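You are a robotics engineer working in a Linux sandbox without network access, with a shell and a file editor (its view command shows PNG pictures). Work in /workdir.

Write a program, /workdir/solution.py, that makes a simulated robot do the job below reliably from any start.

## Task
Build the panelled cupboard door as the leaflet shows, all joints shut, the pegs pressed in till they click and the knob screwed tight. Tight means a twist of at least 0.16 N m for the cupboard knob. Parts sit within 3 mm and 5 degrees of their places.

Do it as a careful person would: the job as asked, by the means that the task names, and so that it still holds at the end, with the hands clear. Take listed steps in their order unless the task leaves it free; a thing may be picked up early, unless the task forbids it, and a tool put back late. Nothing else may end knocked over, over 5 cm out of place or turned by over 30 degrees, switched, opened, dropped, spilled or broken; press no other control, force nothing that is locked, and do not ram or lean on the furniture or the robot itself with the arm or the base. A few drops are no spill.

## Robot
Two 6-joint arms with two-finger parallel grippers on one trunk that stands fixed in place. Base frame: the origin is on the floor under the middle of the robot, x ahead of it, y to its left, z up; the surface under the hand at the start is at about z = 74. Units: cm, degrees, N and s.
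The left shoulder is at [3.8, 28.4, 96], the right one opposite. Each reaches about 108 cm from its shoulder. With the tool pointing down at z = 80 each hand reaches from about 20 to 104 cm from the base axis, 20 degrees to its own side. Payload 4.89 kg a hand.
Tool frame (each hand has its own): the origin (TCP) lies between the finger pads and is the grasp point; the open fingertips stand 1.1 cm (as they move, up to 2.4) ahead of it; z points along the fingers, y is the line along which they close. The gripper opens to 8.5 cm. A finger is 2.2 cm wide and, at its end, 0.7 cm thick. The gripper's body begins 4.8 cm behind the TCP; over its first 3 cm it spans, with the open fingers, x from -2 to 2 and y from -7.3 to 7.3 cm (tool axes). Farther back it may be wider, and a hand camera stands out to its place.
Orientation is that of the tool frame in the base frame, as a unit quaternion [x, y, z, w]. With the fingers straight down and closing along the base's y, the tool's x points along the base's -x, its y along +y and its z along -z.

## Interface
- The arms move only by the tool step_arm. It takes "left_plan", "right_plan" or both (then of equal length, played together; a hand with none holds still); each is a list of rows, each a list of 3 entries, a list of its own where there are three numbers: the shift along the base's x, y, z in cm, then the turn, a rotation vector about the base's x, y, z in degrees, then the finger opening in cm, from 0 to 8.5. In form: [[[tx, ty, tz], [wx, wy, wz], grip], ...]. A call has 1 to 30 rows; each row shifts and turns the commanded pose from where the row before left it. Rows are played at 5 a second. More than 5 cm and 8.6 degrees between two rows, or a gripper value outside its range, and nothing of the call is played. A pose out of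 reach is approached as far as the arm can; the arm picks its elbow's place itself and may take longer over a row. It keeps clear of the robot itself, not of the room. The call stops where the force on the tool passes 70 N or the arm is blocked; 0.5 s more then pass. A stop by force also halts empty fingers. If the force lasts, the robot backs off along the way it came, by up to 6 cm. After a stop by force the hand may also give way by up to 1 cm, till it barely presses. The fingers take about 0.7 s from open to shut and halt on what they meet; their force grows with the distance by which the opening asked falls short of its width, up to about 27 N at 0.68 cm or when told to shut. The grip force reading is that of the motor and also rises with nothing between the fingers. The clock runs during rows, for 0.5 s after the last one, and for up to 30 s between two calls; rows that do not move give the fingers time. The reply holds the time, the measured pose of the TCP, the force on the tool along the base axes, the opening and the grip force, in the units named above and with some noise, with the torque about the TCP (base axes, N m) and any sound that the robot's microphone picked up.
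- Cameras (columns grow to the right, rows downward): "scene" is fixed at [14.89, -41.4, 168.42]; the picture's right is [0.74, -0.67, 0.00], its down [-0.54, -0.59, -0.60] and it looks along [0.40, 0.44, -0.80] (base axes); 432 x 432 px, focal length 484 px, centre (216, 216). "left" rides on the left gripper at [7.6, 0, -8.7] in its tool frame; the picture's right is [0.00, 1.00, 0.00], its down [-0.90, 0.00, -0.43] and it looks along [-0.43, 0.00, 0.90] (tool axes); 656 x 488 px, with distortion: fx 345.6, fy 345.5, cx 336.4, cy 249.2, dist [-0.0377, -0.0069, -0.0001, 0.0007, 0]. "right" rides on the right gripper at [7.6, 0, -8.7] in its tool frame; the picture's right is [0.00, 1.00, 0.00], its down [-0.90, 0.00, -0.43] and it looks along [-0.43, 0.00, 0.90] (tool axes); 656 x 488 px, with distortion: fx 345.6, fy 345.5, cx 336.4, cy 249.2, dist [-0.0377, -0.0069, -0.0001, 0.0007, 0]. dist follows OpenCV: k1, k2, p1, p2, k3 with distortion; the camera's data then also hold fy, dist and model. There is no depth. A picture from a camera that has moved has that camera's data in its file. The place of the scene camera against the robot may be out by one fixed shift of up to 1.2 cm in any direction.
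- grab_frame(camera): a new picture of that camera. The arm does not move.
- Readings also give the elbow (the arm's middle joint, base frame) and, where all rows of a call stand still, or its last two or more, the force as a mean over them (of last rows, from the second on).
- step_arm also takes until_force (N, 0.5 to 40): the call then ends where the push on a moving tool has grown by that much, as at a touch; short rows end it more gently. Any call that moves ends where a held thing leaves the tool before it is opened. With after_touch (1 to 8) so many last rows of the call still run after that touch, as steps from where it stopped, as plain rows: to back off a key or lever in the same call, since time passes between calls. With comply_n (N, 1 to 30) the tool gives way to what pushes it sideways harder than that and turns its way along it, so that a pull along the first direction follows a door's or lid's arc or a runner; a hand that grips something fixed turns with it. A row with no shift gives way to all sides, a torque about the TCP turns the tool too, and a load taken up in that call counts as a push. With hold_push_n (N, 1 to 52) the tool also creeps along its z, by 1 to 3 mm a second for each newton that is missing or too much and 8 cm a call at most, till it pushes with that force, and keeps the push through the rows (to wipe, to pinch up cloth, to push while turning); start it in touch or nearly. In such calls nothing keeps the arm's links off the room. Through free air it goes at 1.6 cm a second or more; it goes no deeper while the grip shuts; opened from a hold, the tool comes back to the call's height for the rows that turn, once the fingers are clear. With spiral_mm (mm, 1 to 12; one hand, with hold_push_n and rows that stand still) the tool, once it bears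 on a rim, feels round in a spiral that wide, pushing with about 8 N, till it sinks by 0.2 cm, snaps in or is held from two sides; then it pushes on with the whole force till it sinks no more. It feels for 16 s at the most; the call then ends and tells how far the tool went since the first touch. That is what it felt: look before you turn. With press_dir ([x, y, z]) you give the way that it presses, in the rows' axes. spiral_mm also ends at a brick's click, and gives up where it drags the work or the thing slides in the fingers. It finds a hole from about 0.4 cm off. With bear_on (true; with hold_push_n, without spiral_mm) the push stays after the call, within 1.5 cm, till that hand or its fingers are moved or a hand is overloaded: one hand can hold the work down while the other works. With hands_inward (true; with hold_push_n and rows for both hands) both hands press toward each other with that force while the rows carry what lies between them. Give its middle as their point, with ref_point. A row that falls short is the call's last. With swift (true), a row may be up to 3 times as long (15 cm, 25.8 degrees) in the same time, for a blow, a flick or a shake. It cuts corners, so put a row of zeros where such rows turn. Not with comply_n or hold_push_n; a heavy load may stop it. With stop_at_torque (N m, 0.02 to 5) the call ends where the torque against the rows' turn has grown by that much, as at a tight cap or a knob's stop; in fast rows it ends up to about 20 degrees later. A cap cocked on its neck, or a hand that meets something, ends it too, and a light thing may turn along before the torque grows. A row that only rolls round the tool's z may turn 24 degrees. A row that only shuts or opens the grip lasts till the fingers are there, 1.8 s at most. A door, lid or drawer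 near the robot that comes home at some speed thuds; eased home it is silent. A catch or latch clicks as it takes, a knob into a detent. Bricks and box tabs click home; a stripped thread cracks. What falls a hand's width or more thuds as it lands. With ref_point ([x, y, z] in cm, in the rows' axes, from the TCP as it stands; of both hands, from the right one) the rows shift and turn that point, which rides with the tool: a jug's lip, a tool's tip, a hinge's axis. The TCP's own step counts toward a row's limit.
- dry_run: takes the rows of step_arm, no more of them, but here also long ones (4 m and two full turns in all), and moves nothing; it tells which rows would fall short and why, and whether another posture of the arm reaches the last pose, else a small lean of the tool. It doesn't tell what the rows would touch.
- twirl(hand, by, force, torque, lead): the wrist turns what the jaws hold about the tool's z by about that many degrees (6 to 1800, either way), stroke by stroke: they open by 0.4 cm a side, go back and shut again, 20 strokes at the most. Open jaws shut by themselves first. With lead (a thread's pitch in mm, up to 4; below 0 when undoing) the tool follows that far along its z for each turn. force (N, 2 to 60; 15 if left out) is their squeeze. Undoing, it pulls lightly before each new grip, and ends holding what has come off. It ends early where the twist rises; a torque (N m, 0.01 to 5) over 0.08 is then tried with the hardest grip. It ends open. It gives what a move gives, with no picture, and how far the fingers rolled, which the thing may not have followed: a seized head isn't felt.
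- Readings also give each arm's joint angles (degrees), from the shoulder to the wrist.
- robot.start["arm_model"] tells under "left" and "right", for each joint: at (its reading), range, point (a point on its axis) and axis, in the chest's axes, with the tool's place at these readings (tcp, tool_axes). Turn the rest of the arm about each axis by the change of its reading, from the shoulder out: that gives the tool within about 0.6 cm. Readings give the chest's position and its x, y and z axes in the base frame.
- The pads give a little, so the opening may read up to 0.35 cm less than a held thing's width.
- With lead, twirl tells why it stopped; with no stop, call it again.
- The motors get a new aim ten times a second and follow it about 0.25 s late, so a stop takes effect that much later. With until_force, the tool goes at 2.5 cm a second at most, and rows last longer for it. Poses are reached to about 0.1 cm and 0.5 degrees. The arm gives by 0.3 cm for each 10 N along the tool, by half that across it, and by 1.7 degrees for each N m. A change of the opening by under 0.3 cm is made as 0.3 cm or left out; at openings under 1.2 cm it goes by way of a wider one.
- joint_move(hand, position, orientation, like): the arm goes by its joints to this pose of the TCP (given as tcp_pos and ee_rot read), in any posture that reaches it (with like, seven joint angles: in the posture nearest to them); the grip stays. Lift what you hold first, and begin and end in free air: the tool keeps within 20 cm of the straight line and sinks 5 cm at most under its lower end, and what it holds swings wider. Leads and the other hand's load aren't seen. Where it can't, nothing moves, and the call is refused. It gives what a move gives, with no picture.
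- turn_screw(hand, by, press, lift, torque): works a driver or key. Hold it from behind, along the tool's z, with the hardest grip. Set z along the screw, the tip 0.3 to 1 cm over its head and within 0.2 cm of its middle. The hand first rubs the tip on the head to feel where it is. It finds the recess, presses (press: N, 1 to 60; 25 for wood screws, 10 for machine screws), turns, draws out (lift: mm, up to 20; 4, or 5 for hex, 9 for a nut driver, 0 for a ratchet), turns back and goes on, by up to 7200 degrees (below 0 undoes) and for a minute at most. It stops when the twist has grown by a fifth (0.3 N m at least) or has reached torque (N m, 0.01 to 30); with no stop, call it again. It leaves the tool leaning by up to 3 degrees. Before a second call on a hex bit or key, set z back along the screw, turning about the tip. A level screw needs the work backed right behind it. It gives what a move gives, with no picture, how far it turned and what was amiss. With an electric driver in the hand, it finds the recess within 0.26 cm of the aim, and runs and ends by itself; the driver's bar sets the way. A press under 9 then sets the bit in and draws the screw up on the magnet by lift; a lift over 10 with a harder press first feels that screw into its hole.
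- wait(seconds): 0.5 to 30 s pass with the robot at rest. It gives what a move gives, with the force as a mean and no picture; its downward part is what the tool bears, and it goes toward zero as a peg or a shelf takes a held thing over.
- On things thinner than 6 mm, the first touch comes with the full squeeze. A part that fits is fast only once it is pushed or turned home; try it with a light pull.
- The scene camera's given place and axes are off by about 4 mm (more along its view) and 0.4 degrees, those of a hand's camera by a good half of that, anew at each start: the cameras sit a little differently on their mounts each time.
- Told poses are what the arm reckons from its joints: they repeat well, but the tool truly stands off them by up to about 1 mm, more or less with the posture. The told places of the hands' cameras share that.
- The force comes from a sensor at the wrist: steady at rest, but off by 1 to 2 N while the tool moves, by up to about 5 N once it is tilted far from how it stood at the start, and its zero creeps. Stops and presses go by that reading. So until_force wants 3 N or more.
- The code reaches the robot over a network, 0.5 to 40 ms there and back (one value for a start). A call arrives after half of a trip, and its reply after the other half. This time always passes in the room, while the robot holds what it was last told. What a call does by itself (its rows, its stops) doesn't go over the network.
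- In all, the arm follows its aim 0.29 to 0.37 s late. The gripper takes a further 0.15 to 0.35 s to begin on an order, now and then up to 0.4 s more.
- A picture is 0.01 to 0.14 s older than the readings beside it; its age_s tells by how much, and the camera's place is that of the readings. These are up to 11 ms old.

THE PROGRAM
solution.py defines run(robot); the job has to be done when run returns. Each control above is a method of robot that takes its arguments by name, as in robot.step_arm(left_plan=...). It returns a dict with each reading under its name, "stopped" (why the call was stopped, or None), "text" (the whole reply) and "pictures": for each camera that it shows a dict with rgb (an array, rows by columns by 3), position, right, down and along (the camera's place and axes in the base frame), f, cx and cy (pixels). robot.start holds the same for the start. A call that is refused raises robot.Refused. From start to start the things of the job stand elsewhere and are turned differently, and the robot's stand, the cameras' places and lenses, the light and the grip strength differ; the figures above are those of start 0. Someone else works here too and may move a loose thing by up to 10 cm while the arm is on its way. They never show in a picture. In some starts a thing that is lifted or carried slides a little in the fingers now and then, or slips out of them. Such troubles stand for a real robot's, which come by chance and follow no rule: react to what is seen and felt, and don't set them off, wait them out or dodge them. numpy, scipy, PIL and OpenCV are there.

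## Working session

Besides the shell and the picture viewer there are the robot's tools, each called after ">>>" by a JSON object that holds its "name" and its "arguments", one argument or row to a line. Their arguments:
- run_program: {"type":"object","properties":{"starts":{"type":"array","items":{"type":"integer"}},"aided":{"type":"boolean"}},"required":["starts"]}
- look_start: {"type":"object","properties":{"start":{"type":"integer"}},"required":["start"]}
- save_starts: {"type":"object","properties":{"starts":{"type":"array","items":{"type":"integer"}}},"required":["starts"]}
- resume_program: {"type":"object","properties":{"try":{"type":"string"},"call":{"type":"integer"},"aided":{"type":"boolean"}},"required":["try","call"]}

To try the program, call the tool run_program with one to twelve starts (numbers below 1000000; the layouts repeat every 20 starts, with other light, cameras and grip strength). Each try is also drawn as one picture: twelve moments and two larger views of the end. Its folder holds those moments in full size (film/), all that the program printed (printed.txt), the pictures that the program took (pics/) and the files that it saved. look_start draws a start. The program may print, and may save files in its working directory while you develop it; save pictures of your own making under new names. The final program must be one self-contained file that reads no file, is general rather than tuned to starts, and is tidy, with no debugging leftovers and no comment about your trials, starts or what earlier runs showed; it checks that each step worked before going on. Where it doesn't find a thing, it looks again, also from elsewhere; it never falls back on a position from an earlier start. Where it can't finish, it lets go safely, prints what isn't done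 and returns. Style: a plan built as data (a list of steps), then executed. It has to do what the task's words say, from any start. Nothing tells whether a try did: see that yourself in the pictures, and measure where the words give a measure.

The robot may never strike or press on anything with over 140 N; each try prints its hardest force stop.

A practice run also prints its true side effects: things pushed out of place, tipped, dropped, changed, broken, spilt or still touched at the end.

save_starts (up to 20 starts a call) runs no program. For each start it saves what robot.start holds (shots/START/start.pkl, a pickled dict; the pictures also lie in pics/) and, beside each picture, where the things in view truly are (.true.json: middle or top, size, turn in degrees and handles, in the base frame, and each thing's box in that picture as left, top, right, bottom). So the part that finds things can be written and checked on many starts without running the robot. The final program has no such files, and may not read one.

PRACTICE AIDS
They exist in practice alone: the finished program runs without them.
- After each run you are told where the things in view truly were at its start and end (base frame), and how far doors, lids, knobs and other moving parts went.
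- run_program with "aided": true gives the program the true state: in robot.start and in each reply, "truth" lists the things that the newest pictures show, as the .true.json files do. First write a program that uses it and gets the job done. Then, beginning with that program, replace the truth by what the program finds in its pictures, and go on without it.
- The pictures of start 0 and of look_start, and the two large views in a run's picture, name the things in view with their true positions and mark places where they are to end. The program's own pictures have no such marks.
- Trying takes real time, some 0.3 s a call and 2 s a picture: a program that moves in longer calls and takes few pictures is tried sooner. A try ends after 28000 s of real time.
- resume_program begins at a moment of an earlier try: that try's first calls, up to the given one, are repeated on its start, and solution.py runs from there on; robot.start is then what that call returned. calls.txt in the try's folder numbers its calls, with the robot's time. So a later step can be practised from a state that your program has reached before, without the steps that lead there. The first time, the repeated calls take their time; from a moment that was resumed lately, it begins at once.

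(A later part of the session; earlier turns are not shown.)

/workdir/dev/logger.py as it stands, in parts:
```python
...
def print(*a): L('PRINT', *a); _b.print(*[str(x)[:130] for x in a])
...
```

>>> {"name": "run_program", "arguments": {
  "starts": [60,61,62,63,64,66,67,69,70,71,72,79],
  "aided": true
}}

```text
start 60: the program ran to its end; ended at 2047 s after 1162 calls; force stops 0; side effects: none; picture: runs/031_start60/film.png
truly, at the start (base frame, cm): hinge stile middle [66.2, 3.6, 75.3], turned -44.0 degrees; knob stile middle [77.8, -35.7, 75.9], turned 172.0 degrees; end rail middle [53.2, 44.4, 75.3], turned -160.0 degrees; dark middle rail middle [68.7, 46.3, 75.3], turned 14.0 degrees; end rail middle [60.1, 26.5, 75.3], turned 104.0 degrees; raised panel middle [82.0, 42.6, 75.3], turned -178.0 degrees; raised panel middle [57.3, -20.9, 75.3], turned -111.0 degrees; joint peg middle [71.5, -14.1, 76.9], turned -99.0 degrees; joint peg middle [70.9, -17.7, 76.9], turned -99.0 degrees; joint peg middle [70.3, -21.2, 76.9], turned -99.0 degrees; joint peg middle [75.0, -14.7, 76.9], turned -99.0 degrees; joint peg middle [74.5, -18.3, 76.9], turned -99.0 degrees; joint peg middle [73.9, -21.8, 76.9], turned -99.0 degrees; cupboard knob middle [91.9, -24.3, 75.6], turned -133.0 degrees; joint peg block middle [72.7, -18.0, 75.0], turned -99.0 degrees
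truly, at the end (base frame, cm): hinge stile middle [79.4, 7.4, 75.3], turned -90.0 degrees; knob stile middle [63.0, 7.4, 75.9], turned 90.0 degrees; end rail middle [71.3, -5.1, 75.3], turned -90.0 degrees; dark middle rail middle [71.2, 7.4, 75.3], turned -90.0 degrees; end rail middle [71.1, 19.9, 75.3], turned 90.0 degrees; raised panel middle [71.3, 1.2, 75.3], turned 90.0 degrees; raised panel middle [71.2, 13.8, 75.3], turned -90.0 degrees; joint peg middle [78.6, 19.9, 76.5], turned -72.0 degrees; joint peg middle [70.9, -17.6, 76.9], turned -99.0 degrees; joint peg middle [70.3, -21.2, 76.9], turned -99.0 degrees; joint peg middle [77.8, 9.1, 78.9], turned -118.0 degrees; joint peg middle [74.5, -18.2, 76.9], turned -99.0 degrees; joint peg middle [73.9, -21.8, 76.9], turned -99.0 degrees; cupboard knob middle [91.9, -24.3, 75.6], turned -133.0 degrees
left peg of the hinge stile: the peg has left the fingers
left peg of the hinge stile: the peg has left the fingers
left peg of the hinge stile: the peg does not go into the hole
left peg of the hinge stile: the peg does not go into the hole
left peg of the hinge stile: the peg does not go into the hole
left peg of the hinge stile: the peg does not go into the hole
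Not done: left peg of the hinge stile, middle peg of the hinge stile, right peg of the hinge stile, left peg of the knob stile, mi

start 61: the program ran to its end; ended at 2550 s after 1462 calls; force stops 0; side effects: none; picture: runs/031_start61/film.png
truly, at the start (base frame, cm): hinge stile middle [82.0, 13.3, 75.3], turned -97.0 degrees; knob stile middle [84.2, -28.6, 75.9], turned 9.0 degrees; end rail middle [63.7, 32.1, 75.3], turned -135.0 degrees; dark middle rail middle [60.4, 52.5, 75.3], turned 171.0 degrees; end rail middle [77.8, 56.7, 75.3], turned -128.0 degrees; raised panel middle [80.8, 40.8, 75.3], turned 175.0 degrees; raised panel middle [66.5, 13.9, 75.3], turned 52.0 degrees; joint peg middle [64.3, -3.8, 76.9], turned -68.0 degrees; joint peg middle [65.7, -7.1, 76.9], turned -68.0 degrees; joint peg middle [67.1, -10.4, 76.9], turned -68.0 degrees; joint peg middle [67.7, -2.4, 76.9], turned -68.0 degrees; joint peg middle [69.0, -5.7, 76.9], turned -68.0 degrees; joint peg middle [70.4, -9.1, 76.9], turned -68.0 degrees; cupboard knob middle [62.1, -22.6, 75.6], turned 146.0 degrees; joint peg block middle [67.4, -6.4, 75.0], turned -68.0 degrees
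truly, at the end (base frame, cm): hinge stile middle [84.5, 16.7, 75.3], turned -90.0 degrees; knob stile middle [68.1, 16.7, 75.9], turned 90.0 degrees; end rail middle [76.3, 29.2, 75.3], turned 90.0 degrees; dark middle rail middle [76.3, 16.7, 75.3], turned 90.0 degrees; end rail middle [76.3, 4.2, 75.3], turned -90.0 degrees; raised panel middle [76.4, 22.8, 75.3], turned 90.0 degrees; raised panel middle [76.4, 10.6, 75.3], turned 90.0 degrees; joint peg middle [64.5, -3.5, 77.0], turned -73.0 degrees; joint peg middle [65.8, -6.9, 76.9], turned -69.0 degrees; joint peg middle [67.1, -10.3, 76.9], turned -69.0 degrees; joint peg middle [83.8, 16.7, 76.5], turned -158.0 degrees; joint peg middle [83.8, 4.2, 76.5], turned -13.0 degrees; cupboard knob middle [62.1, -22.6, 75.6], turned 146.0 degrees
right rail: stopped in row 4 (left hand): the held thing left the tool; the commanded pose is now the measured one
right panel: the fingers shut to 0.0 cm, which is not the panel
left peg of the hinge stile: the peg has left the fingers
middle peg of the hinge stile: the peg has left the fingers
right peg of the hinge stile: the peg has left the fingers
right peg of the hinge stile: the peg does not go into the hole
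right peg of the hinge stile: the peg does not go into the hole
right peg of the hinge stile: the peg does not go into the hole
right peg of the hinge stile: the peg does not go into the hole
right peg of the hinge stile: the peg does not go into the hole
Not done: right peg of the hinge stile, left peg of the knob stile, middle peg of the knob stile, right peg of the knob stile, kno

start 62: the program ran to its end; ended at 1612 s after 793 calls; force stops 0; side effects: none; picture: runs/031_start62/film.png
truly, at the start (base frame, cm): hinge stile middle [68.0, -0.1, 75.3], turned -91.0 degrees; knob stile middle [57.0, -43.2, 75.9], turned -178.0 degrees; end rail middle [53.5, 2.8, 75.3], turned 144.0 degrees; dark middle rail middle [46.0, 22.6, 75.3], turned 33.0 degrees; end rail middle [48.7, 43.6, 75.3], turned -104.0 degrees; raised panel middle [80.0, 38.8, 75.3], turned -68.0 degrees; raised panel middle [49.2, -24.0, 75.3], turned -81.0 degrees; joint peg middle [69.0, -22.3, 76.9], turned -113.0 degrees; joint peg middle [67.5, -25.6, 76.9], turned -113.0 degrees; joint peg middle [66.1, -28.9, 76.9], turned -113.0 degrees; joint peg middle [72.3, -23.7, 76.9], turned -113.0 degrees; joint peg middle [70.9, -27.0, 76.9], turned -113.0 degrees; joint peg middle [69.4, -30.3, 76.9], turned -113.0 degrees; cupboard knob middle [46.2, -9.6, 75.6], turned 9.0 degrees; door leaflet middle [84.6, 3.1, 87.3], turned -90.0 degrees; joint peg block middle [69.2, -26.3, 75.0], turned -113.0 degrees
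truly, at the end (base frame, cm): hinge stile middle [69.5, -0.2, 75.3], turned -90.0 degrees; knob stile middle [53.1, -0.1, 75.9], turned 90.0 degrees; end rail middle [61.3, 12.4, 75.3], turned 90.0 degrees; dark middle rail middle [61.3, -0.1, 75.3], turned 90.0 degrees; end rail middle [61.3, -12.6, 75.3], turned -90.0 degrees; raised panel middle [61.4, -6.2, 75.3], turned -90.0 degrees; raised panel middle [61.3, 6.2, 75.3], turned -90.0 degrees; joint peg middle [68.8, -12.7, 76.5], turned 139.0 degrees; joint peg middle [68.8, -0.2, 76.5], turned -61.0 degrees; joint peg middle [53.8, -0.1, 76.5], turned -94.0 degrees; joint peg middle [68.8, 12.3, 76.5], turned -112.0 degrees; joint peg middle [53.8, 12.4, 76.5], turned -104.0 degrees; joint peg middle [53.8, -12.6, 76.5], turned -90.0 degrees; cupboard knob middle [52.9, -6.4, 78.3], turned 9.0 degrees; joint peg block middle [69.2, -26.3, 75.0], turned -113.0 degrees
left peg of the hinge stile: the peg has left the fingers
left peg of the hinge stile: the peg has left the fingers
middle peg of the hinge stile: the peg has left the fingers
middle peg of the hinge stile: the fingers shut to 0.0 cm, which is not the peg
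The door is built.

start 63: the program ran to its end; ended at 1494 s after 703 calls; force stops 0; side effects: none; picture: runs/031_start63/film.png
truly, at the start (base frame, cm): hinge stile middle [77.5, 1.4, 75.3], turned -91.0 degrees; knob stile middle [72.1, -40.8, 75.9], turned 178.0 degrees; end rail middle [57.6, 21.6, 75.3], turned -116.0 degrees; dark middle rail middle [64.7, 36.9, 75.3], turned -100.0 degrees; end rail middle [63.5, 3.8, 75.3], turned 139.0 degrees; raised panel middle [74.4, 23.8, 75.3], turned 90.0 degrees; raised panel middle [64.3, -16.3, 75.3], turned -175.0 degrees; joint peg middle [76.2, -25.1, 76.9], turned -88.0 degrees; joint peg middle [76.3, -28.7, 76.9], turned -88.0 degrees; joint peg middle [76.5, -32.3, 76.9], turned -88.0 degrees; joint peg middle [79.8, -25.0, 76.9], turned -88.0 degrees; joint peg middle [79.9, -28.6, 76.9], turned -88.0 degrees; joint peg middle [80.1, -32.2, 76.9], turned -88.0 degrees; cupboard knob middle [50.8, -26.6, 75.6], turned -130.0 degrees; joint peg block middle [78.1, -28.7, 75.0], turned -88.0 degrees; door leaflet middle [93.9, -3.0, 87.3], turned -90.0 degrees
truly, at the end (base frame, cm): hinge stile middle [79.5, 1.3, 75.3], turned -90.0 degrees; knob stile middle [63.1, 1.3, 75.9], turned 90.0 degrees; end rail middle [71.3, -11.2, 75.3], turned -90.0 degrees; dark middle rail middle [71.3, 1.3, 75.3], turned -90.0 degrees; end rail middle [71.3, 13.8, 75.3], turned 90.0 degrees; raised panel middle [71.4, 7.6, 75.3], turned 90.0 degrees; raised panel middle [71.4, -5.0, 75.3], turned 90.0 degrees; joint peg middle [78.8, 1.3, 76.5], turned -56.0 degrees; joint peg middle [63.8, 13.8, 76.5], turned 0.0 degrees; joint peg middle [78.8, 13.8, 76.5], turned -30.0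 degrees; joint peg middle [78.8, -11.2, 76.5], turned -44.0 degrees; joint peg middle [63.8, -11.2, 76.5], turned -76.0 degrees
left peg of the hinge stile: the peg has left the fingers
middle peg of the hinge stile: the peg has left the fingers
right peg of the hinge stile: the peg has left the fingers
The door is built.

start 64: the program ran to its end; ended at 2173 s after 1249 calls; force stops 0; side effects: none; picture: runs/031_start64/film.png
truly, at the start (base frame, cm): hinge stile middle [77.8, 9.7, 75.3], turned -91.0 degrees; knob stile middle [71.5, -27.9, 75.9], turned 10.0 degrees; end rail middle [62.5, 15.1, 75.3], turned 71.0 degrees; dark middle rail middle [70.4, 30.6, 75.3], turned 4.0 degrees; end rail middle [59.8, 53.5, 75.3], turned -122.0 degrees; raised panel middle [82.0, 47.5, 75.3], turned -97.0 degrees; raised panel middle [64.4, -1.9, 75.3], turned 78.0 degrees; joint peg middle [68.6, -12.4, 76.9], turned -86.0 degrees; joint peg middle [68.9, -16.0, 76.9], turned -86.0 degrees; joint peg middle [69.2, -19.5, 76.9], turned -86.0 degrees; joint peg middle [72.2, -12.1, 76.9], turned -86.0 degrees; joint peg middle [72.5, -15.7, 76.9], turned -86.0 degrees; joint peg middle [72.7, -19.3, 76.9], turned -86.0 degrees; cupboard knob middle [53.6, -17.3, 75.6], turned 33.0 degrees; joint peg block middle [70.7, -15.8, 75.0], turned -86.0 degrees
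truly, at the end (base frame, cm): hinge stile middle [79.1, 10.2, 75.3], turned -89.0 degrees; knob stile middle [62.7, 9.9, 75.9], turned 91.0 degrees; end rail middle [70.7, 22.6, 75.3], turned 91.0 degrees; dark middle rail middle [70.9, 10.1, 75.3], turned 91.0 degrees; end rail middle [71.1, -2.4, 75.3], turned -89.0 degrees; raised panel middle [71.1, 3.8, 75.3], turned -89.0 degrees; raised panel middle [70.9, 16.3, 75.3], turned 91.0 degrees; joint peg middle [78.2, 22.7, 76.5], turned -30.0 degrees; joint peg middle [64.8, 32.6, 76.1], turned -172.0 degrees; joint peg middle [69.2, -19.5, 76.9], turned -86.0 degrees; joint peg middle [74.9, -6.4, 74.4], turned 126.0 degrees; joint peg middle [78.4, 10.2, 76.5], turned -60.0 degrees; joint peg middle [72.7, -19.3, 76.9], turned -86.0 degrees; cupboard knob middle [53.6, -17.3, 75.6], turned 33.0 degrees
left peg of the hinge stile: the peg has left the fingers
middle peg of the hinge stile: the peg has left the fingers
middle peg of the hinge stile: the peg does not go into the hole
middle peg of the hinge stile: the peg has left the fingers
middle peg of the hinge stile: the peg does not go into the hole
middle peg of the hinge stile: the peg does not go into the hole
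middle peg of the hinge stile: the peg does not go into the hole
Not done: middle peg of the hinge stile, right peg of the hinge stile, left peg of the knob stile, middle peg of the knob stile, r

start 66: the program ran to its end; ended at 1328 s after 646 calls; force stops 0; side effects: none; picture: runs/031_start66/film.png
truly, at the start (base frame, cm): hinge stile middle [78.4, 8.8, 75.3], turned -92.0 degrees; knob stile middle [70.0, -26.2, 75.9], turned -176.0 degrees; end rail middle [63.0, 24.7, 75.3], turned 171.0 degrees; dark middle rail middle [54.0, 28.8, 75.3], turned -176.0 degrees; end rail middle [58.5, 53.5, 75.3], turned -62.0 degrees; raised panel middle [83.8, 45.9, 75.3], turned 49.0 degrees; raised panel middle [56.7, -1.2, 75.3], turned 149.0 degrees; joint peg middle [73.4, -11.2, 76.9], turned -92.0 degrees; joint peg middle [73.3, -14.8, 76.9], turned -92.0 degrees; joint peg middle [73.2, -18.4, 76.9], turned -92.0 degrees; joint peg middle [77.0, -11.3, 76.9], turned -92.0 degrees; joint peg middle [76.9, -14.9, 76.9], turned -92.0 degrees; joint peg middle [76.8, -18.5, 76.9], turned -92.0 degrees; cupboard knob middle [64.5, 12.5, 75.6], turned -179.0 degrees; joint peg block middle [75.1, -14.9, 75.0], turned -92.0 degrees; door leaflet middle [94.3, 13.3, 87.3], turned -88.0 degrees
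truly, at the end (base frame, cm): hinge stile middle [79.5, 8.9, 75.3], turned -90.0 degrees; knob stile middle [63.1, 8.9, 75.9], turned 90.0 degrees; end rail middle [71.3, 21.4, 75.3], turned 90.0 degrees; dark middle rail middle [71.3, 8.9, 75.3], turned -90.0 degrees; end rail middle [71.3, -3.6, 75.3], turned -90.0 degrees; raised panel middle [71.3, 2.8, 75.3], turned 90.0 degrees; raised panel middle [71.3, 15.3, 75.3], turned 91.0 degrees; joint peg middle [78.8, 8.9, 76.5], turned -79.0 degrees; joint peg middle [78.8, -3.6, 76.5], turned -76.0 degrees; joint peg middle [63.8, 8.9, 76.5], turned -74.0 degrees; joint peg middle [78.8, 21.4, 76.5], turned -74.0 degrees; joint peg middle [63.8, 21.4, 76.5], turned 137.0 degrees; joint peg middle [63.8, -3.6, 76.5], turned -75.0 degrees; cupboard knob middle [62.9, 2.6, 78.3], turned 178.0 degrees
left peg of the hinge stile: the peg has left the fingers
middle peg of the hinge stile: the peg has left the fingers
right peg of the hinge stile: the peg has left the fingers
The door is built.

start 67: the program ran to its end; ended at 1472 s after 815 calls; force stops 0; side effects: none; picture: runs/031_start67/film.png
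truly, at the start (base frame, cm): hinge stile middle [82.1, 4.9, 75.3], turned -91.0 degrees; knob stile middle [71.3, -42.8, 75.9], turned -176.0 degrees; end rail middle [73.9, 36.5, 75.3], turned -83.0 degrees; dark middle rail middle [65.9, 26.6, 75.3], turned 68.0 degrees; end rail middle [67.3, 9.1, 75.3], turned 51.0 degrees; raised panel middle [93.9, 40.4, 75.3], turned 175.0 degrees; raised panel middle [66.0, -27.9, 75.3], turned -15.0 degrees; joint peg middle [79.3, -16.3, 76.9], turned -84.0 degrees; joint peg middle [79.7, -19.9, 76.9], turned -84.0 degrees; joint peg middle [80.1, -23.5, 76.9], turned -84.0 degrees; joint peg middle [82.9, -15.9, 76.9], turned -84.0 degrees; joint peg middle [83.3, -19.5, 76.9], turned -84.0 degrees; joint peg middle [83.6, -23.1, 76.9], turned -84.0 degrees; cupboard knob middle [71.2, -2.4, 75.6], turned 166.0 degrees; joint peg block middle [81.5, -19.7, 75.0], turned -84.0 degrees; door leaflet middle [99.6, 3.2, 87.3], turned -89.0 degrees
truly, at the end (base frame, cm): hinge stile middle [84.5, 5.0, 75.3], turned -90.0 degrees; knob stile middle [68.1, 4.9, 75.9], turned 90.0 degrees; end rail middle [76.3, -7.5, 75.3], turned -90.0 degrees; dark middle rail middle [76.3, 5.0, 75.3], turned 90.0 degrees; end rail middle [76.3, 17.5, 75.3], turned 90.0 degrees; raised panel middle [76.4, -1.2, 75.3], turned 90.0 degrees; raised panel middle [76.3, 11.4, 75.3], turned -91.0 degrees; joint peg middle [83.8, 5.0, 76.5], turned -120.0 degrees; joint peg middle [83.8, -7.5, 76.5], turned 115.0 degrees; joint peg middle [68.7, 17.5, 76.5], turned -60.0 degrees; joint peg middle [83.8, 17.5, 76.5], turned 66.0 degrees; joint peg middle [81.3, -10.9, 74.5], turned 69.0 degrees; joint peg middle [68.8, 5.0, 76.5], turned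 -59.0 degrees; cupboard knob middle [72.6, -17.5, 75.6], turned 166.0 degrees
left panel: the fingers shut to 0.0 cm, which is not the panel
left peg of the hinge stile: the peg has left the fingers
right peg of the hinge stile: the peg has left the fingers
right peg of the hinge stile: the peg has left the fingers
right peg of the knob stile: no peg can be brought to the hole
right peg of the knob stile: no peg can be brought to the hole
right peg of the knob stile: no peg can be brought to the hole
right peg of the knob stile: no peg can be brought to the hole
right peg of the knob stile: no peg can be brought to the hole
right peg of the knob stile: no peg can be brought to the hole
Not done: right peg of the knob stile, knob set, knob tight, door square

start 69: the program ran to its end; ended at 1331 s after 656 calls; force stops 0; side effects: none; picture: runs/031_start69/film.png
truly, at the start (base frame, cm): hinge stile middle [83.9, 6.4, 75.3], turned -90.0 degrees; knob stile middle [82.5, -35.0, 75.9], turned -166.0 degrees; end rail middle [64.8, 16.0, 75.3], turned 95.0 degrees; dark middle rail middle [67.4, 26.9, 75.3], turned 101.0 degrees; end rail middle [64.1, 36.5, 75.3], turned -92.0 degrees; raised panel middle [83.2, 40.5, 75.3], turned -56.0 degrees; raised panel middle [63.0, -7.1, 75.3], turned 74.0 degrees; joint peg middle [75.3, -13.3, 76.9], turned -91.0 degrees; joint peg middle [75.2, -16.9, 76.9], turned -91.0 degrees; joint peg middle [75.2, -20.5, 76.9], turned -91.0 degrees; joint peg middle [78.9, -13.4, 76.9], turned -91.0 degrees; joint peg middle [78.8, -17.0, 76.9], turned -91.0 degrees; joint peg middle [78.8, -20.6, 76.9], turned -91.0 degrees; cupboard knob middle [74.4, -4.3, 75.6], turned 1.0 degrees; joint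 peg block middle [77.0, -17.0, 75.0], turned -91.0 degrees
truly, at the end (base frame, cm): hinge stile middle [84.4, 7.1, 75.3], turned -90.0 degrees; knob stile middle [67.9, 7.1, 75.9], turned 90.0 degrees; end rail middle [76.1, 19.5, 75.3], turned 90.0 degrees; dark middle rail middle [76.2, 7.1, 75.3], turned 90.0 degrees; end rail middle [76.2, -5.4, 75.3], turned -90.0 degrees; raised panel middle [76.3, 0.8, 75.3], turned -90.0 degrees; raised panel middle [76.3, 13.3, 75.3], turned 90.0 degrees; joint peg middle [83.7, 7.0, 76.5], turned -63.0 degrees; joint peg middle [68.5, 19.6, 76.5], turned -120.0 degrees; joint peg middle [68.6, 7.1, 76.5], turned -74.0 degrees; joint peg middle [83.6, 19.5, 76.5], turned -37.0 degrees; joint peg middle [83.7, -5.5, 76.5], turned -83.0 degrees; joint peg middle [68.7, -5.4, 76.5], turned -75.0 degrees; cupboard knob middle [67.8, 0.8, 78.3], turned 18.0 degrees
knob stile: the knob stile is not seen where it lay
left peg of the hinge stile: the peg has left the fingers
middle peg of the hinge stile: the peg has left the fingers
right peg of the hinge stile: the peg has left the fingers
The door is built.

start 70: the program ran to its end; ended at 1279 s after 639 calls; force stops 0; side effects: none; picture: runs/031_start70/film.png
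truly, at the start (base frame, cm): hinge stile middle [61.1, 10.3, 75.3], turned 176.0 degrees; knob stile middle [67.1, -36.4, 75.9], turned -176.0 degrees; end rail middle [55.9, 20.5, 75.3], turned 89.0 degrees; dark middle rail middle [59.4, 47.2, 75.3], turned 92.0 degrees; end rail middle [62.2, 35.6, 75.3], turned -126.0 degrees; raised panel middle [84.8, 32.6, 75.3], turned 43.0 degrees; raised panel middle [67.1, -3.8, 75.3], turned -17.0 degrees; joint peg middle [64.3, -21.7, 76.9], turned -100.0 degrees; joint peg middle [63.7, -25.2, 76.9], turned -100.0 degrees; joint peg middle [63.1, -28.8, 76.9], turned -100.0 degrees; joint peg middle [67.9, -22.3, 76.9], turned -100.0 degrees; joint peg middle [67.2, -25.9, 76.9], turned -100.0 degrees; joint peg middle [66.6, -29.4, 76.9], turned -100.0 degrees; cupboard knob middle [53.2, -22.9, 75.6], turned -11.0 degrees; joint peg block middle [65.5, -25.6, 75.0], turned -100.0 degrees; door leaflet middle [89.0, 0.6, 87.3], turned -93.0 degrees
truly, at the end (base frame, cm): hinge stile middle [74.5, 1.8, 75.3], turned -90.0 degrees; knob stile middle [58.1, 1.9, 75.9], turned 90.0 degrees; end rail middle [66.3, 14.4, 75.3], turned 90.0 degrees; dark middle rail middle [66.3, 1.9, 75.3], turned 90.0 degrees; end rail middle [66.3, -10.6, 75.3], turned -90.0 degrees; raised panel middle [66.3, -4.4, 75.3], turned 90.0 degrees; raised panel middle [66.4, 8.1, 75.3], turned 90.0 degrees; joint peg middle [73.8, 1.8, 76.5], turned -120.0 degrees; joint peg middle [58.8, 14.4, 76.5], turned -79.0 degrees; joint peg middle [58.8, 1.9, 76.5], turned -75.0 degrees; joint peg middle [73.8, 14.3, 76.5], turned -60.0 degrees; joint peg middle [73.8, -10.7, 76.5], turned -101.0 degrees; joint peg middle [58.8, -10.6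, 76.5], turned -38.0 degrees; cupboard knob middle [57.9, -4.3, 78.3], turned 15.0 degrees; joint peg block middle [65.5, -25.6, 75.0], turned -100.0 degrees
right peg of the hinge stile: the peg has left the fingers
left peg of the knob stile: the peg has left the fingers
right peg of the knob stile: the peg has left the fingers
The door is built.

start 71: the program ran to its end; ended at 1482 s after 841 calls; force stops 0; side effects: none; picture: runs/031_start71/film.png
truly, at the start (base frame, cm): hinge stile middle [73.3, -8.2, 75.3], turned -94.0 degrees; knob stile middle [61.1, -47.3, 75.9], turned 176.0 degrees; end rail middle [52.6, 18.0, 75.3], turned 101.0 degrees; dark middle rail middle [51.9, 31.2, 75.3], turned -70.0 degrees; end rail middle [51.9, 4.4, 75.3], turned 56.0 degrees; raised panel middle [74.0, 24.6, 75.3], turned 49.0 degrees; raised panel middle [53.2, -36.2, 75.3], turned -86.0 degrees; joint peg middle [66.1, -32.5, 76.9], turned -84.0 degrees; joint peg middle [66.5, -36.1, 76.9], turned -84.0 degrees; joint peg middle [66.8, -39.7, 76.9], turned -84.0 degrees; joint peg middle [69.7, -32.1, 76.9], turned -84.0 degrees; joint peg middle [70.0, -35.7, 76.9], turned -84.0 degrees; joint peg middle [70.4, -39.3, 76.9], turned -84.0 degrees; cupboard knob middle [65.5, -10.3, 75.6], turned 18.0 degrees; joint peg block middle [68.3, -35.9, 75.0], turned -84.0 degrees; door leaflet middle [88.9, -8.0, 87.3], turned -90.0 degrees
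truly, at the end (base frame, cm): hinge stile middle [74.5, -8.4, 75.3], turned -90.0 degrees; knob stile middle [58.1, -8.4, 75.9], turned 90.0 degrees; end rail middle [66.3, -20.9, 75.3], turned -90.0 degrees; dark middle rail middle [66.3, -8.3, 75.3], turned -90.0 degrees; end rail middle [66.3, 4.2, 75.3], turned 90.0 degrees; raised panel middle [66.4, -14.6, 75.3], turned 90.0 degrees; raised panel middle [66.4, -2.2, 75.3], turned -90.0 degrees; joint peg middle [73.8, 4.1, 76.5], turned -1.0 degrees; joint peg middle [73.8, -20.9, 76.5], turned -29.0 degrees; joint peg middle [61.3, -14.4, 76.2], turned -2.0 degrees; joint peg middle [58.8, 4.1, 76.5], turned 72.0 degrees; joint peg middle [73.8, -8.4, 76.5], turned -68.0 degrees; joint peg middle [58.8, -8.4, 76.5], turned -58.0 degrees; cupboard knob middle [65.8, 14.5, 75.6], turned 33.0 degrees; joint peg block middle [68.3, -35.9, 75.0], turned -84.0 degrees
right panel: the fingers met something on their way down to the panel
left peg of the hinge stile: the peg has left the fingers
middle peg of the hinge stile: the peg has left the fingers
left peg of the knob stile: the peg has left the fingers
right peg of the knob stile: no peg can be brought to the hole
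right peg of the knob stile: no peg can be brought to the hole
right peg of the knob stile: no peg can be brought to the hole
right peg of the knob stile: no peg can be brought to the hole
right peg of the knob stile: no peg can be brought to the hole
right peg of the knob stile: no peg can be brought to the hole
Not done: right peg of the knob stile, knob set, knob tight, door square

start 72: the program ran to its end; ended at 1464 s after 770 calls; force stops 0; side effects: none; picture: runs/031_start72/film.png
truly, at the start (base frame, cm): hinge stile middle [88.6, 2.9, 75.3], turned -93.0 degrees; knob stile middle [79.7, -37.5, 75.9], turned -173.0 degrees; end rail middle [63.2, 1.4, 75.3], turned 4.0 degrees; dark middle rail middle [66.8, 29.5, 75.3], turned -69.0 degrees; end rail middle [92.1, 39.1, 75.3], turned -115.0 degrees; raised panel middle [72.9, 11.6, 75.3], turned -176.0 degrees; raised panel middle [66.5, -23.8, 75.3], turned -173.0 degrees; joint peg middle [82.0, -17.3, 76.9], turned -105.0 degrees; joint peg middle [81.1, -20.8, 76.9], turned -105.0 degrees; joint peg middle [80.2, -24.3, 76.9], turned -105.0 degrees; joint peg middle [85.5, -18.2, 76.9], turned -105.0 degrees; joint peg middle [84.6, -21.7, 76.9], turned -105.0 degrees; joint peg middle [83.7, -25.2, 76.9], turned -105.0 degrees; cupboard knob middle [76.0, -4.5, 75.6], turned 108.0 degrees; joint peg block middle [82.8, -21.2, 75.0], turned -105.0 degrees
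truly, at the end (base frame, cm): hinge stile middle [89.5, 2.8, 75.3], turned -90.0 degrees; knob stile middle [73.1, 2.9, 75.9], turned 90.0 degrees; end rail middle [81.3, 15.4, 75.3], turned 90.0 degrees; dark middle rail middle [81.3, 2.9, 75.3], turned -90.0 degrees; end rail middle [81.3, -9.6, 75.3], turned -90.0 degrees; raised panel middle [81.2, 9.0, 75.3], turned -90.0 degrees; raised panel middle [81.3, -3.5, 75.3], turned -90.0 degrees; joint peg middle [88.8, 15.3, 76.5], turned 177.0 degrees; joint peg middle [73.8, 15.4, 76.5], turned -120.0 degrees; joint peg middle [73.8, 2.9, 76.5], turned 33.0 degrees; joint peg middle [88.8, 2.8, 76.5], turned -120.0 degrees; joint peg middle [88.8, -9.7, 76.5], turned -75.0 degrees; joint peg middle [73.8, -9.6, 76.5], turned -91.0 degrees; cupboard knob middle [72.9, -3.3, 78.3], turned 120.0 degrees
left peg of the hinge stile: the peg has left the fingers
middle peg of the knob stile: the peg has left the fingers
The door is built.

start 79: the program ran to its end; ended at 1531 s after 754 calls; force stops 0; side effects: none; picture: runs/031_start79/film.png
truly, at the start (base frame, cm): hinge stile middle [89.4, -8.0, 75.3], turned -90.0 degrees; knob stile middle [81.2, -49.8, 75.9], turned -167.0 degrees; end rail middle [81.4, -6.7, 75.3], turned -12.0 degrees; dark middle rail middle [68.0, -1.9, 75.3], turned -147.0 degrees; end rail middle [72.1, 33.9, 75.3], turned -97.0 degrees; raised panel middle [76.7, 17.2, 75.3], turned -36.0 degrees; raised panel middle [67.6, -24.6, 75.3], turned -5.0 degrees; joint peg middle [82.8, -30.9, 76.9], turned -116.0 degrees; joint peg middle [81.2, -34.1, 76.9], turned -116.0 degrees; joint peg middle [79.6, -37.3, 76.9], turned -116.0 degrees;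 joint peg middle [86.0, -32.5, 76.9], turned -116.0 degrees; joint peg middle [84.4, -35.7, 76.9], turned -116.0 degrees; joint peg middle [82.9, -38.9, 76.9], turned -116.0 degrees; cupboard knob middle [104.8, -35.6, 75.6], turned -167.0 degrees; joint peg block middle [82.8, -34.9, 75.0], turned -116.0 degrees
truly, at the end (base frame, cm): hinge stile middle [89.5, -8.0, 75.3], turned -90.0 degrees; knob stile middle [73.1, -8.1, 75.9], turned 90.0 degrees; end rail middle [81.3, -20.5, 75.3], turned -90.0 degrees; dark middle rail middle [81.3, -8.0, 75.3], turned -90.0 degrees; end rail middle [81.3, 4.5, 75.3], turned 90.0 degrees; raised panel middle [81.3, -1.7, 75.3], turned -90.0 degrees; raised panel middle [81.3, -14.3, 75.3], turned 90.0 degrees; joint peg middle [88.8, 4.5, 76.5], turned -15.0 degrees; joint peg middle [73.8, -8.1, 76.5], turned -89.0 degrees; joint peg middle [88.8, -8.0, 76.5], turned -108.0 degrees; joint peg middle [73.8, -20.6, 76.5], turned -103.0 degrees; cupboard knob middle [72.9, -14.3, 78.3], turned 11.0 degrees
right rail: stopped in row 4 (left hand): the held thing left the tool; the commanded pose is now the measured one
right panel: stopped in row 9 (left hand): the held thing left the tool; the commanded pose is now the measured one
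left peg of the hinge stile: the peg has left the fingers
middle peg of the hinge stile: the peg has left the fingers
left peg of the knob stile: the peg has left the fingers
The door is built.
```

```bash
cd /workdir; cat > dev/pg.sh <<'E'
#!/bin/bash
# pg.sh run start : peg stage, condensed
awk '/STEP left peg of the hinge/{on=1} on' /workdir/runs/$1_start$2/log.txt | grep -E 'STEP|PRINT|DROP|fitpeg|tipped|grasped|Traceback|Error' | grep -v -E 'fitpeg 3 .* tilt 0.0 level 0.8 .* z 76.9 tilt 0' | cut -c1-${3:-170}
E
chmod +x dev/pg.sh; for s in 60 61; do echo == $s; dev/pg.sh 031 $s | head -32; done
```

```text
== 60
 487.4 STEP left peg of the hinge stile
 495.3 grasped peg left -0.0 0 0 3.5 1.6
 496.8 DROP 13 15
 502.0 PRINT left peg of the hinge stile: the peg has left the fingers
 540.4 fitpeg 3 [71.5, -14.0] belief 0.51 tilt 23.0 level 0.8 [71.5, -14.5, 70.9] err [0.63, 3.13] z 76.9 tilt 0
 619.1 fitpeg 3 [73.3, 16.1] belief 0.46 tilt 90.0 level 1.75 [72.3, 17.4, 179.9] err [-6.45, -2.61] z 76.6 tilt 0
 644.4 fitpeg 3 [69.3, -1.7] belief 0.3 tilt 90.0 level 1.75 [69.9, -2.0, -179.2] err [-5.15, 12.74] z 76.9 tilt 0
 658.4 fitpeg 3 [74.8, 17.6] belief 0.26 tilt 90.0 level 1.75 [73.2, 17.1, -0.5] err [-5.6, -2.89] z 76.6 tilt 0
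 696.1 fitpeg 3 [73.8, -1.4] belief 0.36 tilt 90.0 level 2.7 [73.3, -2.0, 179.4] err [-5.46, -21.97] z 76.6 tilt 0
 708.1 fitpeg 3 [69.8, -13.9] belief 0.19 tilt 90.0 level 0.0 [69.2, -14.5, -99.0] err [-1.67, 3.1] z 76.9 tilt 0
 708.1 STEP left peg of the hinge stile
 723.9 grasped peg left -0.0 0 5 3.5 1.6
 725.4 DROP 9 15
 730.6 PRINT left peg of the hinge stile: the peg has left the fingers
 792.8 fitpeg 3 [75.1, -14.5] belief 0.48 tilt 22.0 level 0.8 [74.6, -14.6, -1.7] err [0.06, 3.56] z 76.9 tilt 0
 835.3 fitpeg 3 [77.6, 8.8] belief 0.92 tilt 0.0 level 2.7 [77.6, 8.9, -41.8] err [-0.01, 0.16] z 78.9 tilt 0
 862.2 fitpeg 3 [73.3, 16.1] belief 0.44 tilt 90.0 level 1.75 [73.4, 17.4, -1.4] err [-5.45, -2.59] z 76.6 tilt 0
 876.1 fitpeg 3 [73.3, -0.7] belief 0.3 tilt 90.0 level 2.7 [74.4, -2.0, 0.8] err [-3.16, -10.71] z 78.9 tilt 0
 900.2 fitpeg 3 [68.8, -0.7] belief 0.28 tilt 90.0 level 1.75 [69.0, -2.0, -180.0] err [-8.57, -10.68] z 78.9 tilt 0
 924.3 STEP left peg of the hinge stile
 937.7 grasped peg left -0.0 0 0 5.3999999999999995 1.6
1035.4 PRINT left peg of the hinge stile: the peg does not go into the hole
1087.9 fitpeg 3 [77.6, 8.9] belief 0.93 tilt 0.0 level 2.7 [77.6, 9.0, -149.0] err [-0.03, 0.16] z 78.9 tilt 0
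1155.6 fitpeg 3 [73.1, 16.1] belief 0.43 tilt 90.0 level 1.75 [72.6, 17.4, 179.0] err [-6.03, -2.39] z 76.5 tilt 0
1205.0 fitpeg 3 [69.1, -0.7] belief 0.27 tilt 90.0 level 1.75 [70.1, -2.1, -178.9] err [-7.51, -10.86] z 78.9 tilt 0
1217.0 fitpeg 3 [73.3, -0.7] belief 0.31 tilt 90.0 level 2.7 [73.6, -2.0, -179.8] err [-3.95, -10.8] z 78.9 tilt 0
1231.0 fitpeg 3 [75.1, 16.8] belief 0.4 tilt 90.0 level 1.75 [73.4, 17.0, -179.0] err [-5.19, -2.76] z 76.5 tilt 0
1244.4 fitpeg 3 [69.8, -13.7] belief 0.39 tilt 90.0 level 0.0 [69.9, -14.8, -98.6] err [-0.96, 2.82] z 76.9 tilt 0
1244.4 STEP left peg of the hinge stile
1257.7 grasped peg left -0.0 0 0 5.3999999999999995 1.6
1368.9 PRINT left peg of the hinge stile: the peg does not go into the hole
1420.7 fitpeg 3 [77.6, 9.0] belief 0.94 tilt 0.0 level 2.7 [77.5, 9.1, 158.4] err [-0.11, 0.2] z 78.9 tilt 0
== 61
 622.6 STEP left peg of the hinge stile
 630.7 grasped peg left -0.0 0 0 3.5 1.6
 632.2 DROP 12 15
 637.3 PRINT left peg of the hinge stile: the peg has left the fingers
 699.8 fitpeg 3 [67.9, -2.3] belief 0.48 tilt 23.0 level 0.8 [67.7, -2.0, -77.7] err [3.44, 1.72] z 76.9 tilt 0
 752.9 fitpeg 3 [80.9, 28.8] belief 1.04 tilt 90.0 level 2.7 [80.6, 28.7, -75.4] err [0.13, -0.04] z 77.1 tilt 90
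 752.9 STEP left peg of the hinge stile
 765.4 grasped peg left -1.2 0 20 2.8000000000000003 1.6
 779.5 tipped peg True 0 [65.17, 39.0, 30.0]
 790.3 fitpeg 3 [65.2, 39.0] belief 0.99 tilt 0.0 level 0.0 [65.3, 38.9, -46.0] err [0.11, 0.02] z 76.2 tilt 0
 798.8 grasped peg left -0.0 0 0 2.7 1.6
 820.1 STEP middle peg of the hinge stile
 829.0 grasped peg left -0.0 0 0 3.5 1.6
 830.4 DROP 8 12
 835.0 PRINT middle peg of the hinge stile: the peg has left the fingers
 885.2 fitpeg 3 [69.2, -5.7] belief 0.43 tilt 23.0 level 0.8 [69.0, -5.2, -83.5] err [3.33, 1.91] z 76.9 tilt 0
 939.6 fitpeg 3 [78.7, 7.8] belief 0.91 tilt 90.0 level 2.7 [78.6, 7.8, 52.0] err [0.19, 0.07] z 77.2 tilt 90
 939.6 STEP middle peg of the hinge stile
 948.7 grasped peg left -1.2 0 20 2.8000000000000003 1.6
 961.6 tipped peg True 0 [65.17, 39.0, 30.0]
 972.3 fitpeg 3 [65.2, 39.0] belief 0.97 tilt 0.0 level 0.0 [65.4, 39.0, -7.0] err [0.07, 0.01] z 76.2 tilt 0
 981.4 grasped peg left -0.0 0 0 2.7 1.6
1002.6 STEP right peg of the hinge stile
1011.1 grasped peg left -0.0 0 0 3.5 1.6
1012.6 DROP 9 10
1017.1 PRINT right peg of the hinge stile: the peg has left the fingers
1055.6 fitpeg 3 [70.6, -9.0] belief 0.41 tilt 21.0 level 0.8 [70.5, -9.6, 75.0] err [3.39, 0.8] z 76.9 tilt 0
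1109.7 fitpeg 3 [78.4, 20.8] belief 0.27 tilt 90.0 level 1.75 [78.9, 19.6, -0.0] err [-4.91, 2.95] z 76.5 tilt 0
1121.6 fitpeg 3 [78.4, 8.3] belief 0.31 tilt 90.0 level 1.75 [79.7, 7.2, 0.8] err [-4.12, 3.01] z 76.6 tilt 0
1136.0 fitpeg 3 [69.7, -2.0] belief 0.27 tilt 90.0 level 2.0 [69.9, -1.7, 112.6] err [5.59, 2.0] z 76.9 tilt 0
1150.3 fitpeg 3 [74.4, 8.3] belief 0.31 tilt 90.0 level 1.75 [74.7, 7.5, 178.8] err [-9.1, 3.25] z 76.6 tilt 0
1178.4 fitpeg 3 [81.9, 11.5] belief 0.38 tilt 90.0 level 2.7 [81.4, 10.9, 90.7] err [-2.36, -5.77] z 76.5 tilt 0
```

```bash
cd /workdir; for s in 64; do echo == $s; dev/pg.sh 031 $s | head -24; done;  echo == 67; dev/pg.sh 031 67 | grep -v 'belief 0.[0-3]' | head -30; echo == 62; dev/pg.sh 031 62 | grep -v 'belief 0.[0-3]' | sed -n 12,40p; grep -h snap runs/02[12]*/log.txt | awk '{print $3}' | sort | uniq -c
```

```text
== 64
 460.9 STEP left peg of the hinge stile
 478.3 grasped peg left -0.0 0 0 3.5 1.6
 479.7 DROP 1 15
 484.6 PRINT left peg of the hinge stile: the peg has left the fingers
 546.2 fitpeg 3 [72.4, -12.1] belief 0.48 tilt 23.0 level 0.8 [71.8, -12.1, -1.6] err [3.18, 0.27] z 76.9 tilt 0
 599.7 fitpeg 3 [74.9, -6.5] belief 0.8 tilt 90.0 level 0.0 [74.9, -6.5, -144.6] err [-0.03, -0.1] z 74.4 tilt 90
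 599.7 STEP left peg of the hinge stile
 599.7 tipped peg False 90 [74.87, -6.5, -144.57]
 599.7 tipped peg False 0 [74.87, -6.5, -54.57]
 614.8 grasped peg left -0.0 0 0 3.5 1.6
 635.6 STEP middle peg of the hinge stile
 635.6 tipped peg False 90 [74.87, -6.5, -144.57]
 635.6 tipped peg False 0 [74.87, -6.5, -54.57]
 645.2 grasped peg left -0.0 0 5 3.5 1.6
 646.6 DROP 11 12
 651.3 PRINT middle peg of the hinge stile: the peg has left the fingers
 701.2 fitpeg 3 [72.6, -15.7] belief 0.48 tilt 22.0 level 0.8 [72.6, -15.3, -76.1] err [3.65, 0.69] z 76.9 tilt 0
 713.1 fitpeg 3 [74.9, -6.5] belief 0.78 tilt 90.0 level 0.0 [74.9, -6.5, -143.3] err [-0.01, -0.11] z 74.4 tilt 90
 756.7 fitpeg 3 [73.7, 5.3] belief 0.25 tilt 90.0 level 1.75 [74.2, 6.8, -0.1] err [-4.62, -2.87] z 76.6 tilt 0
 768.6 fitpeg 3 [73.2, 14.0] belief 0.33 tilt 90.0 level 1.75 [74.4, 12.6, -0.5] err [-4.44, 2.88] z 76.6 tilt 0
 780.5 fitpeg 3 [73.4, 0.8] belief 0.31 tilt 90.0 level 2.7 [73.3, 0.3, 178.3] err [-1.56, 6.7] z 74.4 tilt 90
 792.4 fitpeg 3 [69.4, 13.0] belief 0.3 tilt 90.0 level 2.7 [70.9, 12.8, 0.4] err [-7.88, 3.12] z 76.6 tilt 0
 806.1 fitpeg 3 [73.9, -7.5] belief 0.82 tilt 90.0 level 0.0 [74.8, -6.5, -143.8] err [-0.06, -0.09] z 74.4 tilt 90
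 818.0 fitpeg 3 [75.7, -6.0] belief 0.75 tilt 90.0 level 0.0 [74.9, -6.5, -144.1] err [0.04, -0.05] z 74.4 tilt 90
== 67
 574.7 STEP left peg of the hinge stile
 591.0 grasped peg left -0.0 0 15 3.5 1.6
 592.5 DROP 11 15
 597.7 PRINT left peg of the hinge stile: the peg has left the fingers
 660.4 fitpeg 3 [83.0, -15.9] belief 0.43 tilt 23.0 level 2.0 [82.8, -15.3, -75.9] err [3.46, 1.04] z 76.9 tilt 0
 714.8 fitpeg 3 [85.4, 15.0] belief 0.95 tilt 90.0 level 2.7 [85.2, 15.1, -123.3] err [0.1, 0.05] z 77.2 tilt 90
 714.8 STEP left peg of the hinge stile
 730.1 grasped peg left -1.2 0 0 2.8000000000000003 1.6
 743.9 tipped peg True 90 [65.17, 27.5, 0.0]
 753.4 fitpeg 3 [65.2, 27.5] belief 1.01 tilt 90.0 level 0.0 [65.3, 27.6, 0.5] err [0.23, 0.03] z 74.4 tilt 90
 764.7 grasped peg left -1.2 0 20 0.1000000000000002 1.6
 777.6 tipped peg True 0 [65.17, 27.5, 30.0]
 788.5 fitpeg 3 [65.2, 27.5] belief 1.03 tilt 0.0 level 0.0 [65.3, 27.5, 5.6] err [0.09, 0.04] z 76.2 tilt 0
 797.8 grasped peg left -0.0 0 0 2.7 1.6
 819.2 STEP middle peg of the hinge stile
 833.7 grasped peg right -0.0 0 10 3.5 1.6
 862.6 STEP right peg of the hinge stile
 877.2 grasped peg right -0.0 0 0 3.5 1.6
 878.7 DROP 4 8
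 882.3 PRINT right peg of the hinge stile: the peg has left the fingers
 937.0 fitpeg 3 [83.4, -19.4] belief 0.43 tilt 22.0 level 0.8 [83.1, -18.9, -81.3] err [3.4, 1.02] z 76.9 tilt 0
 977.1 fitpeg 3 [81.7, -11.0] belief 0.7 tilt 90.0 level 0.0 [81.4, -11.0, -22.3] err [0.09, -0.07] z 74.5 tilt 90
 977.1 STEP right peg of the hinge stile
 977.1 tipped peg False 90 [81.39, -10.97, -22.35]
 977.1 tipped peg False 0 [81.39, -10.97, 67.65]
 985.5 grasped peg right -0.0 0 0 3.5 1.6
 987.0 DROP -1 10
 991.1 PRINT right peg of the hinge stile: the peg has left the fingers
1046.1 fitpeg 3 [81.4, -11.0] belief 0.76 tilt 90.0 level 0.0 [81.4, -11.0, -21.0] err [0.07, -0.08] z 74.5 tilt 90
1070.0 fitpeg 3 [79.8, -19.9] belief 0.42 tilt 23.0 level 0.8 [79.5, -19.3, -83.0] err [-3.19, -0.7] z 76.5 tilt 90
== 62
 706.8 DROP 11 16
 711.9 PRINT left peg of the hinge stile: the peg has left the fingers
 753.4 fitpeg 3 [72.4, -19.5] belief 0.99 tilt 90.0 level 0.0 [72.4, -19.6, -137.9] err [0.01, 0.03] z 74.4 tilt 90
 789.2 fitpeg 3 [72.3, -23.8] belief 0.46 tilt 23.0 level 2.0 [72.2, -23.2, -74.8] err [-0.2, -3.55] z 74.4 tilt 90
 832.6 fitpeg 3 [69.4, 4.5] belief 0.88 tilt 0.0 level 2.7 [69.3, 4.5, -28.0] err [-0.18, -0.1] z 78.8 tilt 0
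 832.6 STEP left peg of the hinge stile
 832.6 tipped peg False 90 [72.41, -19.57, -137.9]
 832.6 tipped peg False 0 [72.41, -19.57, -47.9]
 842.3 grasped peg left -0.0 0 0 5.3999999999999995 1.6
 861.9 STEP middle peg of the hinge stile
 861.9 tipped peg False 90 [72.41, -19.57, -137.9]
 861.9 tipped peg False 0 [72.41, -19.57, -47.9]
 875.6 grasped peg right -0.0 0 0 3.5 1.6
 877.1 DROP 7 12
 881.5 PRINT middle peg of the hinge stile: the peg has left the fingers
 922.9 fitpeg 3 [72.4, -19.6] belief 1.02 tilt 101.0 level 0.0 [72.4, -19.4, -139.7] err [-0.01, 0.16] z 74.4 tilt 90
 934.9 fitpeg 3 [67.6, -25.7] belief 0.45 tilt 23.0 level 0.8 [67.1, -25.6, 3.0] err [1.02, 3.3] z 76.9 tilt 0
 987.9 fitpeg 3 [68.4, -8.2] belief 0.96 tilt 0.0 level 2.7 [68.3, -8.1, -104.3] err [-0.01, 0.02] z 78.9 tilt 0
 987.9 STEP middle peg of the hinge stile
1002.2 PRINT middle peg of the hinge stile: the fingers shut to 0.0 cm, which is not the peg
1045.8 fitpeg 3 [72.4, -19.4] belief 1.03 tilt 90.0 level 0.0 [72.5, -19.7, -139.6] err [0.02, -0.06] z 74.4 tilt 90
1057.8 fitpeg 3 [68.3, -8.1] belief 0.97 tilt 0.0 level 2.7 [68.3, -8.1, 168.1] err [-0.02, 0.02] z 78.9 tilt 0
1093.6 STEP middle peg of the hinge stile
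1103.3 grasped peg right -1.2 180 0 0.1000000000000002 1.6
1120.7 tipped peg True 90 [50.17, -40.5, 0.0]
1130.7 fitpeg 3 [50.2, -40.5] belief 1.06 tilt 90.0 level 0.0 [50.1, -40.5, -0.4] err [-0.01, -0.07] z 74.4 tilt 90
1140.9 grasped peg right -1.2 0 20 0.1000000000000002 1.6
1153.4 tipped peg True 0 [50.17, -40.5, 345.0]
1163.2 fitpeg 3 [50.2, -40.5] belief 0.97 tilt 0.0 level 0.0 [50.2, -40.5, -45.3] err [-0.03, 0.03] z 76.2 tilt 0
     61 press_peg
```

```bash
cd /workdir; python3 - <<'E'
import re,glob,numpy as np
T=[];F=[]
for f in glob.glob('runs/031_*/log.txt'):
    for l in open(f):
        m=re.search(r'fitpeg (\d) .*belief (\S+) tilt (\S+) level (\S+) .*err \[(\S+), (\S+)\] z (\S+) tilt (\S+)',l)
        if m:
            n,b,t,lv,ex,ey,z,tt=map(float,m.groups()); (T if np.hypot(ex,ey)<.7 else F).append((b,t,lv,np.hypot(ex,ey),z,tt,n,f[14:16]))
T.sort();F.sort(reverse=True); print(len(T),len(F))
for r in T[:14]: print('T',r)
for r in F[:10]: print('F',r)
print([r for r in T if abs(r[1]-r[5])>4])
print(np.percentile([r[3] for r in T],[50,90,99,100]))
E
```

```text
274 126
T (0.62, 0.0, 0.8, np.float64(0.02), 76.9, 0.0, 3.0, '67')
T (0.63, 0.0, 0.8, np.float64(0.09848857801796104), 76.9, 0.0, 3.0, '63')
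T (0.65, 0.0, 0.8, np.float64(0.10770329614269009), 76.9, 0.0, 3.0, '69')
T (0.65, 0.0, 2.7, np.float64(0.212602916254693), 78.9, 0.0, 3.0, '79')
T (0.66, 0.0, 0.8, np.float64(0.05), 76.9, 0.0, 3.0, '79')
T (0.66, 0.0, 2.7, np.float64(0.03162277660168379), 78.9, 0.0, 3.0, '70')
T (0.67, 0.0, 0.8, np.float64(0.03162277660168379), 76.9, 0.0, 3.0, '63')
T (0.67, 0.0, 0.8, np.float64(0.15264337522473748), 76.9, 0.0, 3.0, '72')
T (0.68, 0.0, 0.8, np.float64(0.08246211251235322), 76.9, 0.0, 3.0, '69')
T (0.68, 0.0, 0.8, np.float64(0.18788294228055938), 76.9, 0.0, 3.0, '61')
T (0.68, 90.0, 0.0, np.float64(0.09219544457292887), 74.5, 90.0, 3.0, '67')
T (0.69, 0.0, 0.8, np.float64(0.04), 76.9, 0.0, 3.0, '63')
T (0.69, 0.0, 0.8, np.float64(0.17888543819998318), 76.9, 0.0, 3.0, '61')
T (0.7, 0.0, 0.8, np.float64(0.050990195135927854), 76.9, 0.0, 3.0, '63')
F (0.56, 24.0, 0.8, np.float64(3.632093060481793), 76.9, 0.0, 3.0, '66')
F (0.55, 22.0, 0.8, np.float64(4.048271235972214), 76.9, 0.0, 3.0, '72')
F (0.55, 22.0, 0.8, np.float64(3.627905731961623), 76.9, 0.0, 3.0, '69')
F (0.51, 23.0, 0.8, np.float64(3.620303854650877), 76.9, 0.0, 3.0, '64')
F (0.51, 23.0, 0.8, np.float64(3.1927730893378565), 76.9, 0.0, 3.0, '60')
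F (0.51, 22.0, 0.8, np.float64(4.095851559810243), 76.9, 0.0, 3.0, '71')
F (0.51, 22.0, 0.8, np.float64(3.6085454133209964), 76.9, 0.0, 3.0, '63')
F (0.51, 21.0, 0.8, np.float64(3.5077058029430006), 76.9, 0.0, 3.0, '72')
F (0.49, 23.0, 0.8, np.float64(3.2512459150301134), 76.9, 0.0, 3.0, '79')
F (0.48, 90.0, 1.75, np.float64(8.058939136139445), 74.4, 90.0, 3.0, '64')
[(0.97, 102.0, 0.0, np.float64(0.06403124237432849), 74.5, 90.0, 3.0, '72'), (1.02, 101.0, 0.0, np.float64(0.16031219541881397), 74.4, 90.0, 3.0, '62')]
[0.09433981 0.17888544 0.22567574 0.23194827]
```

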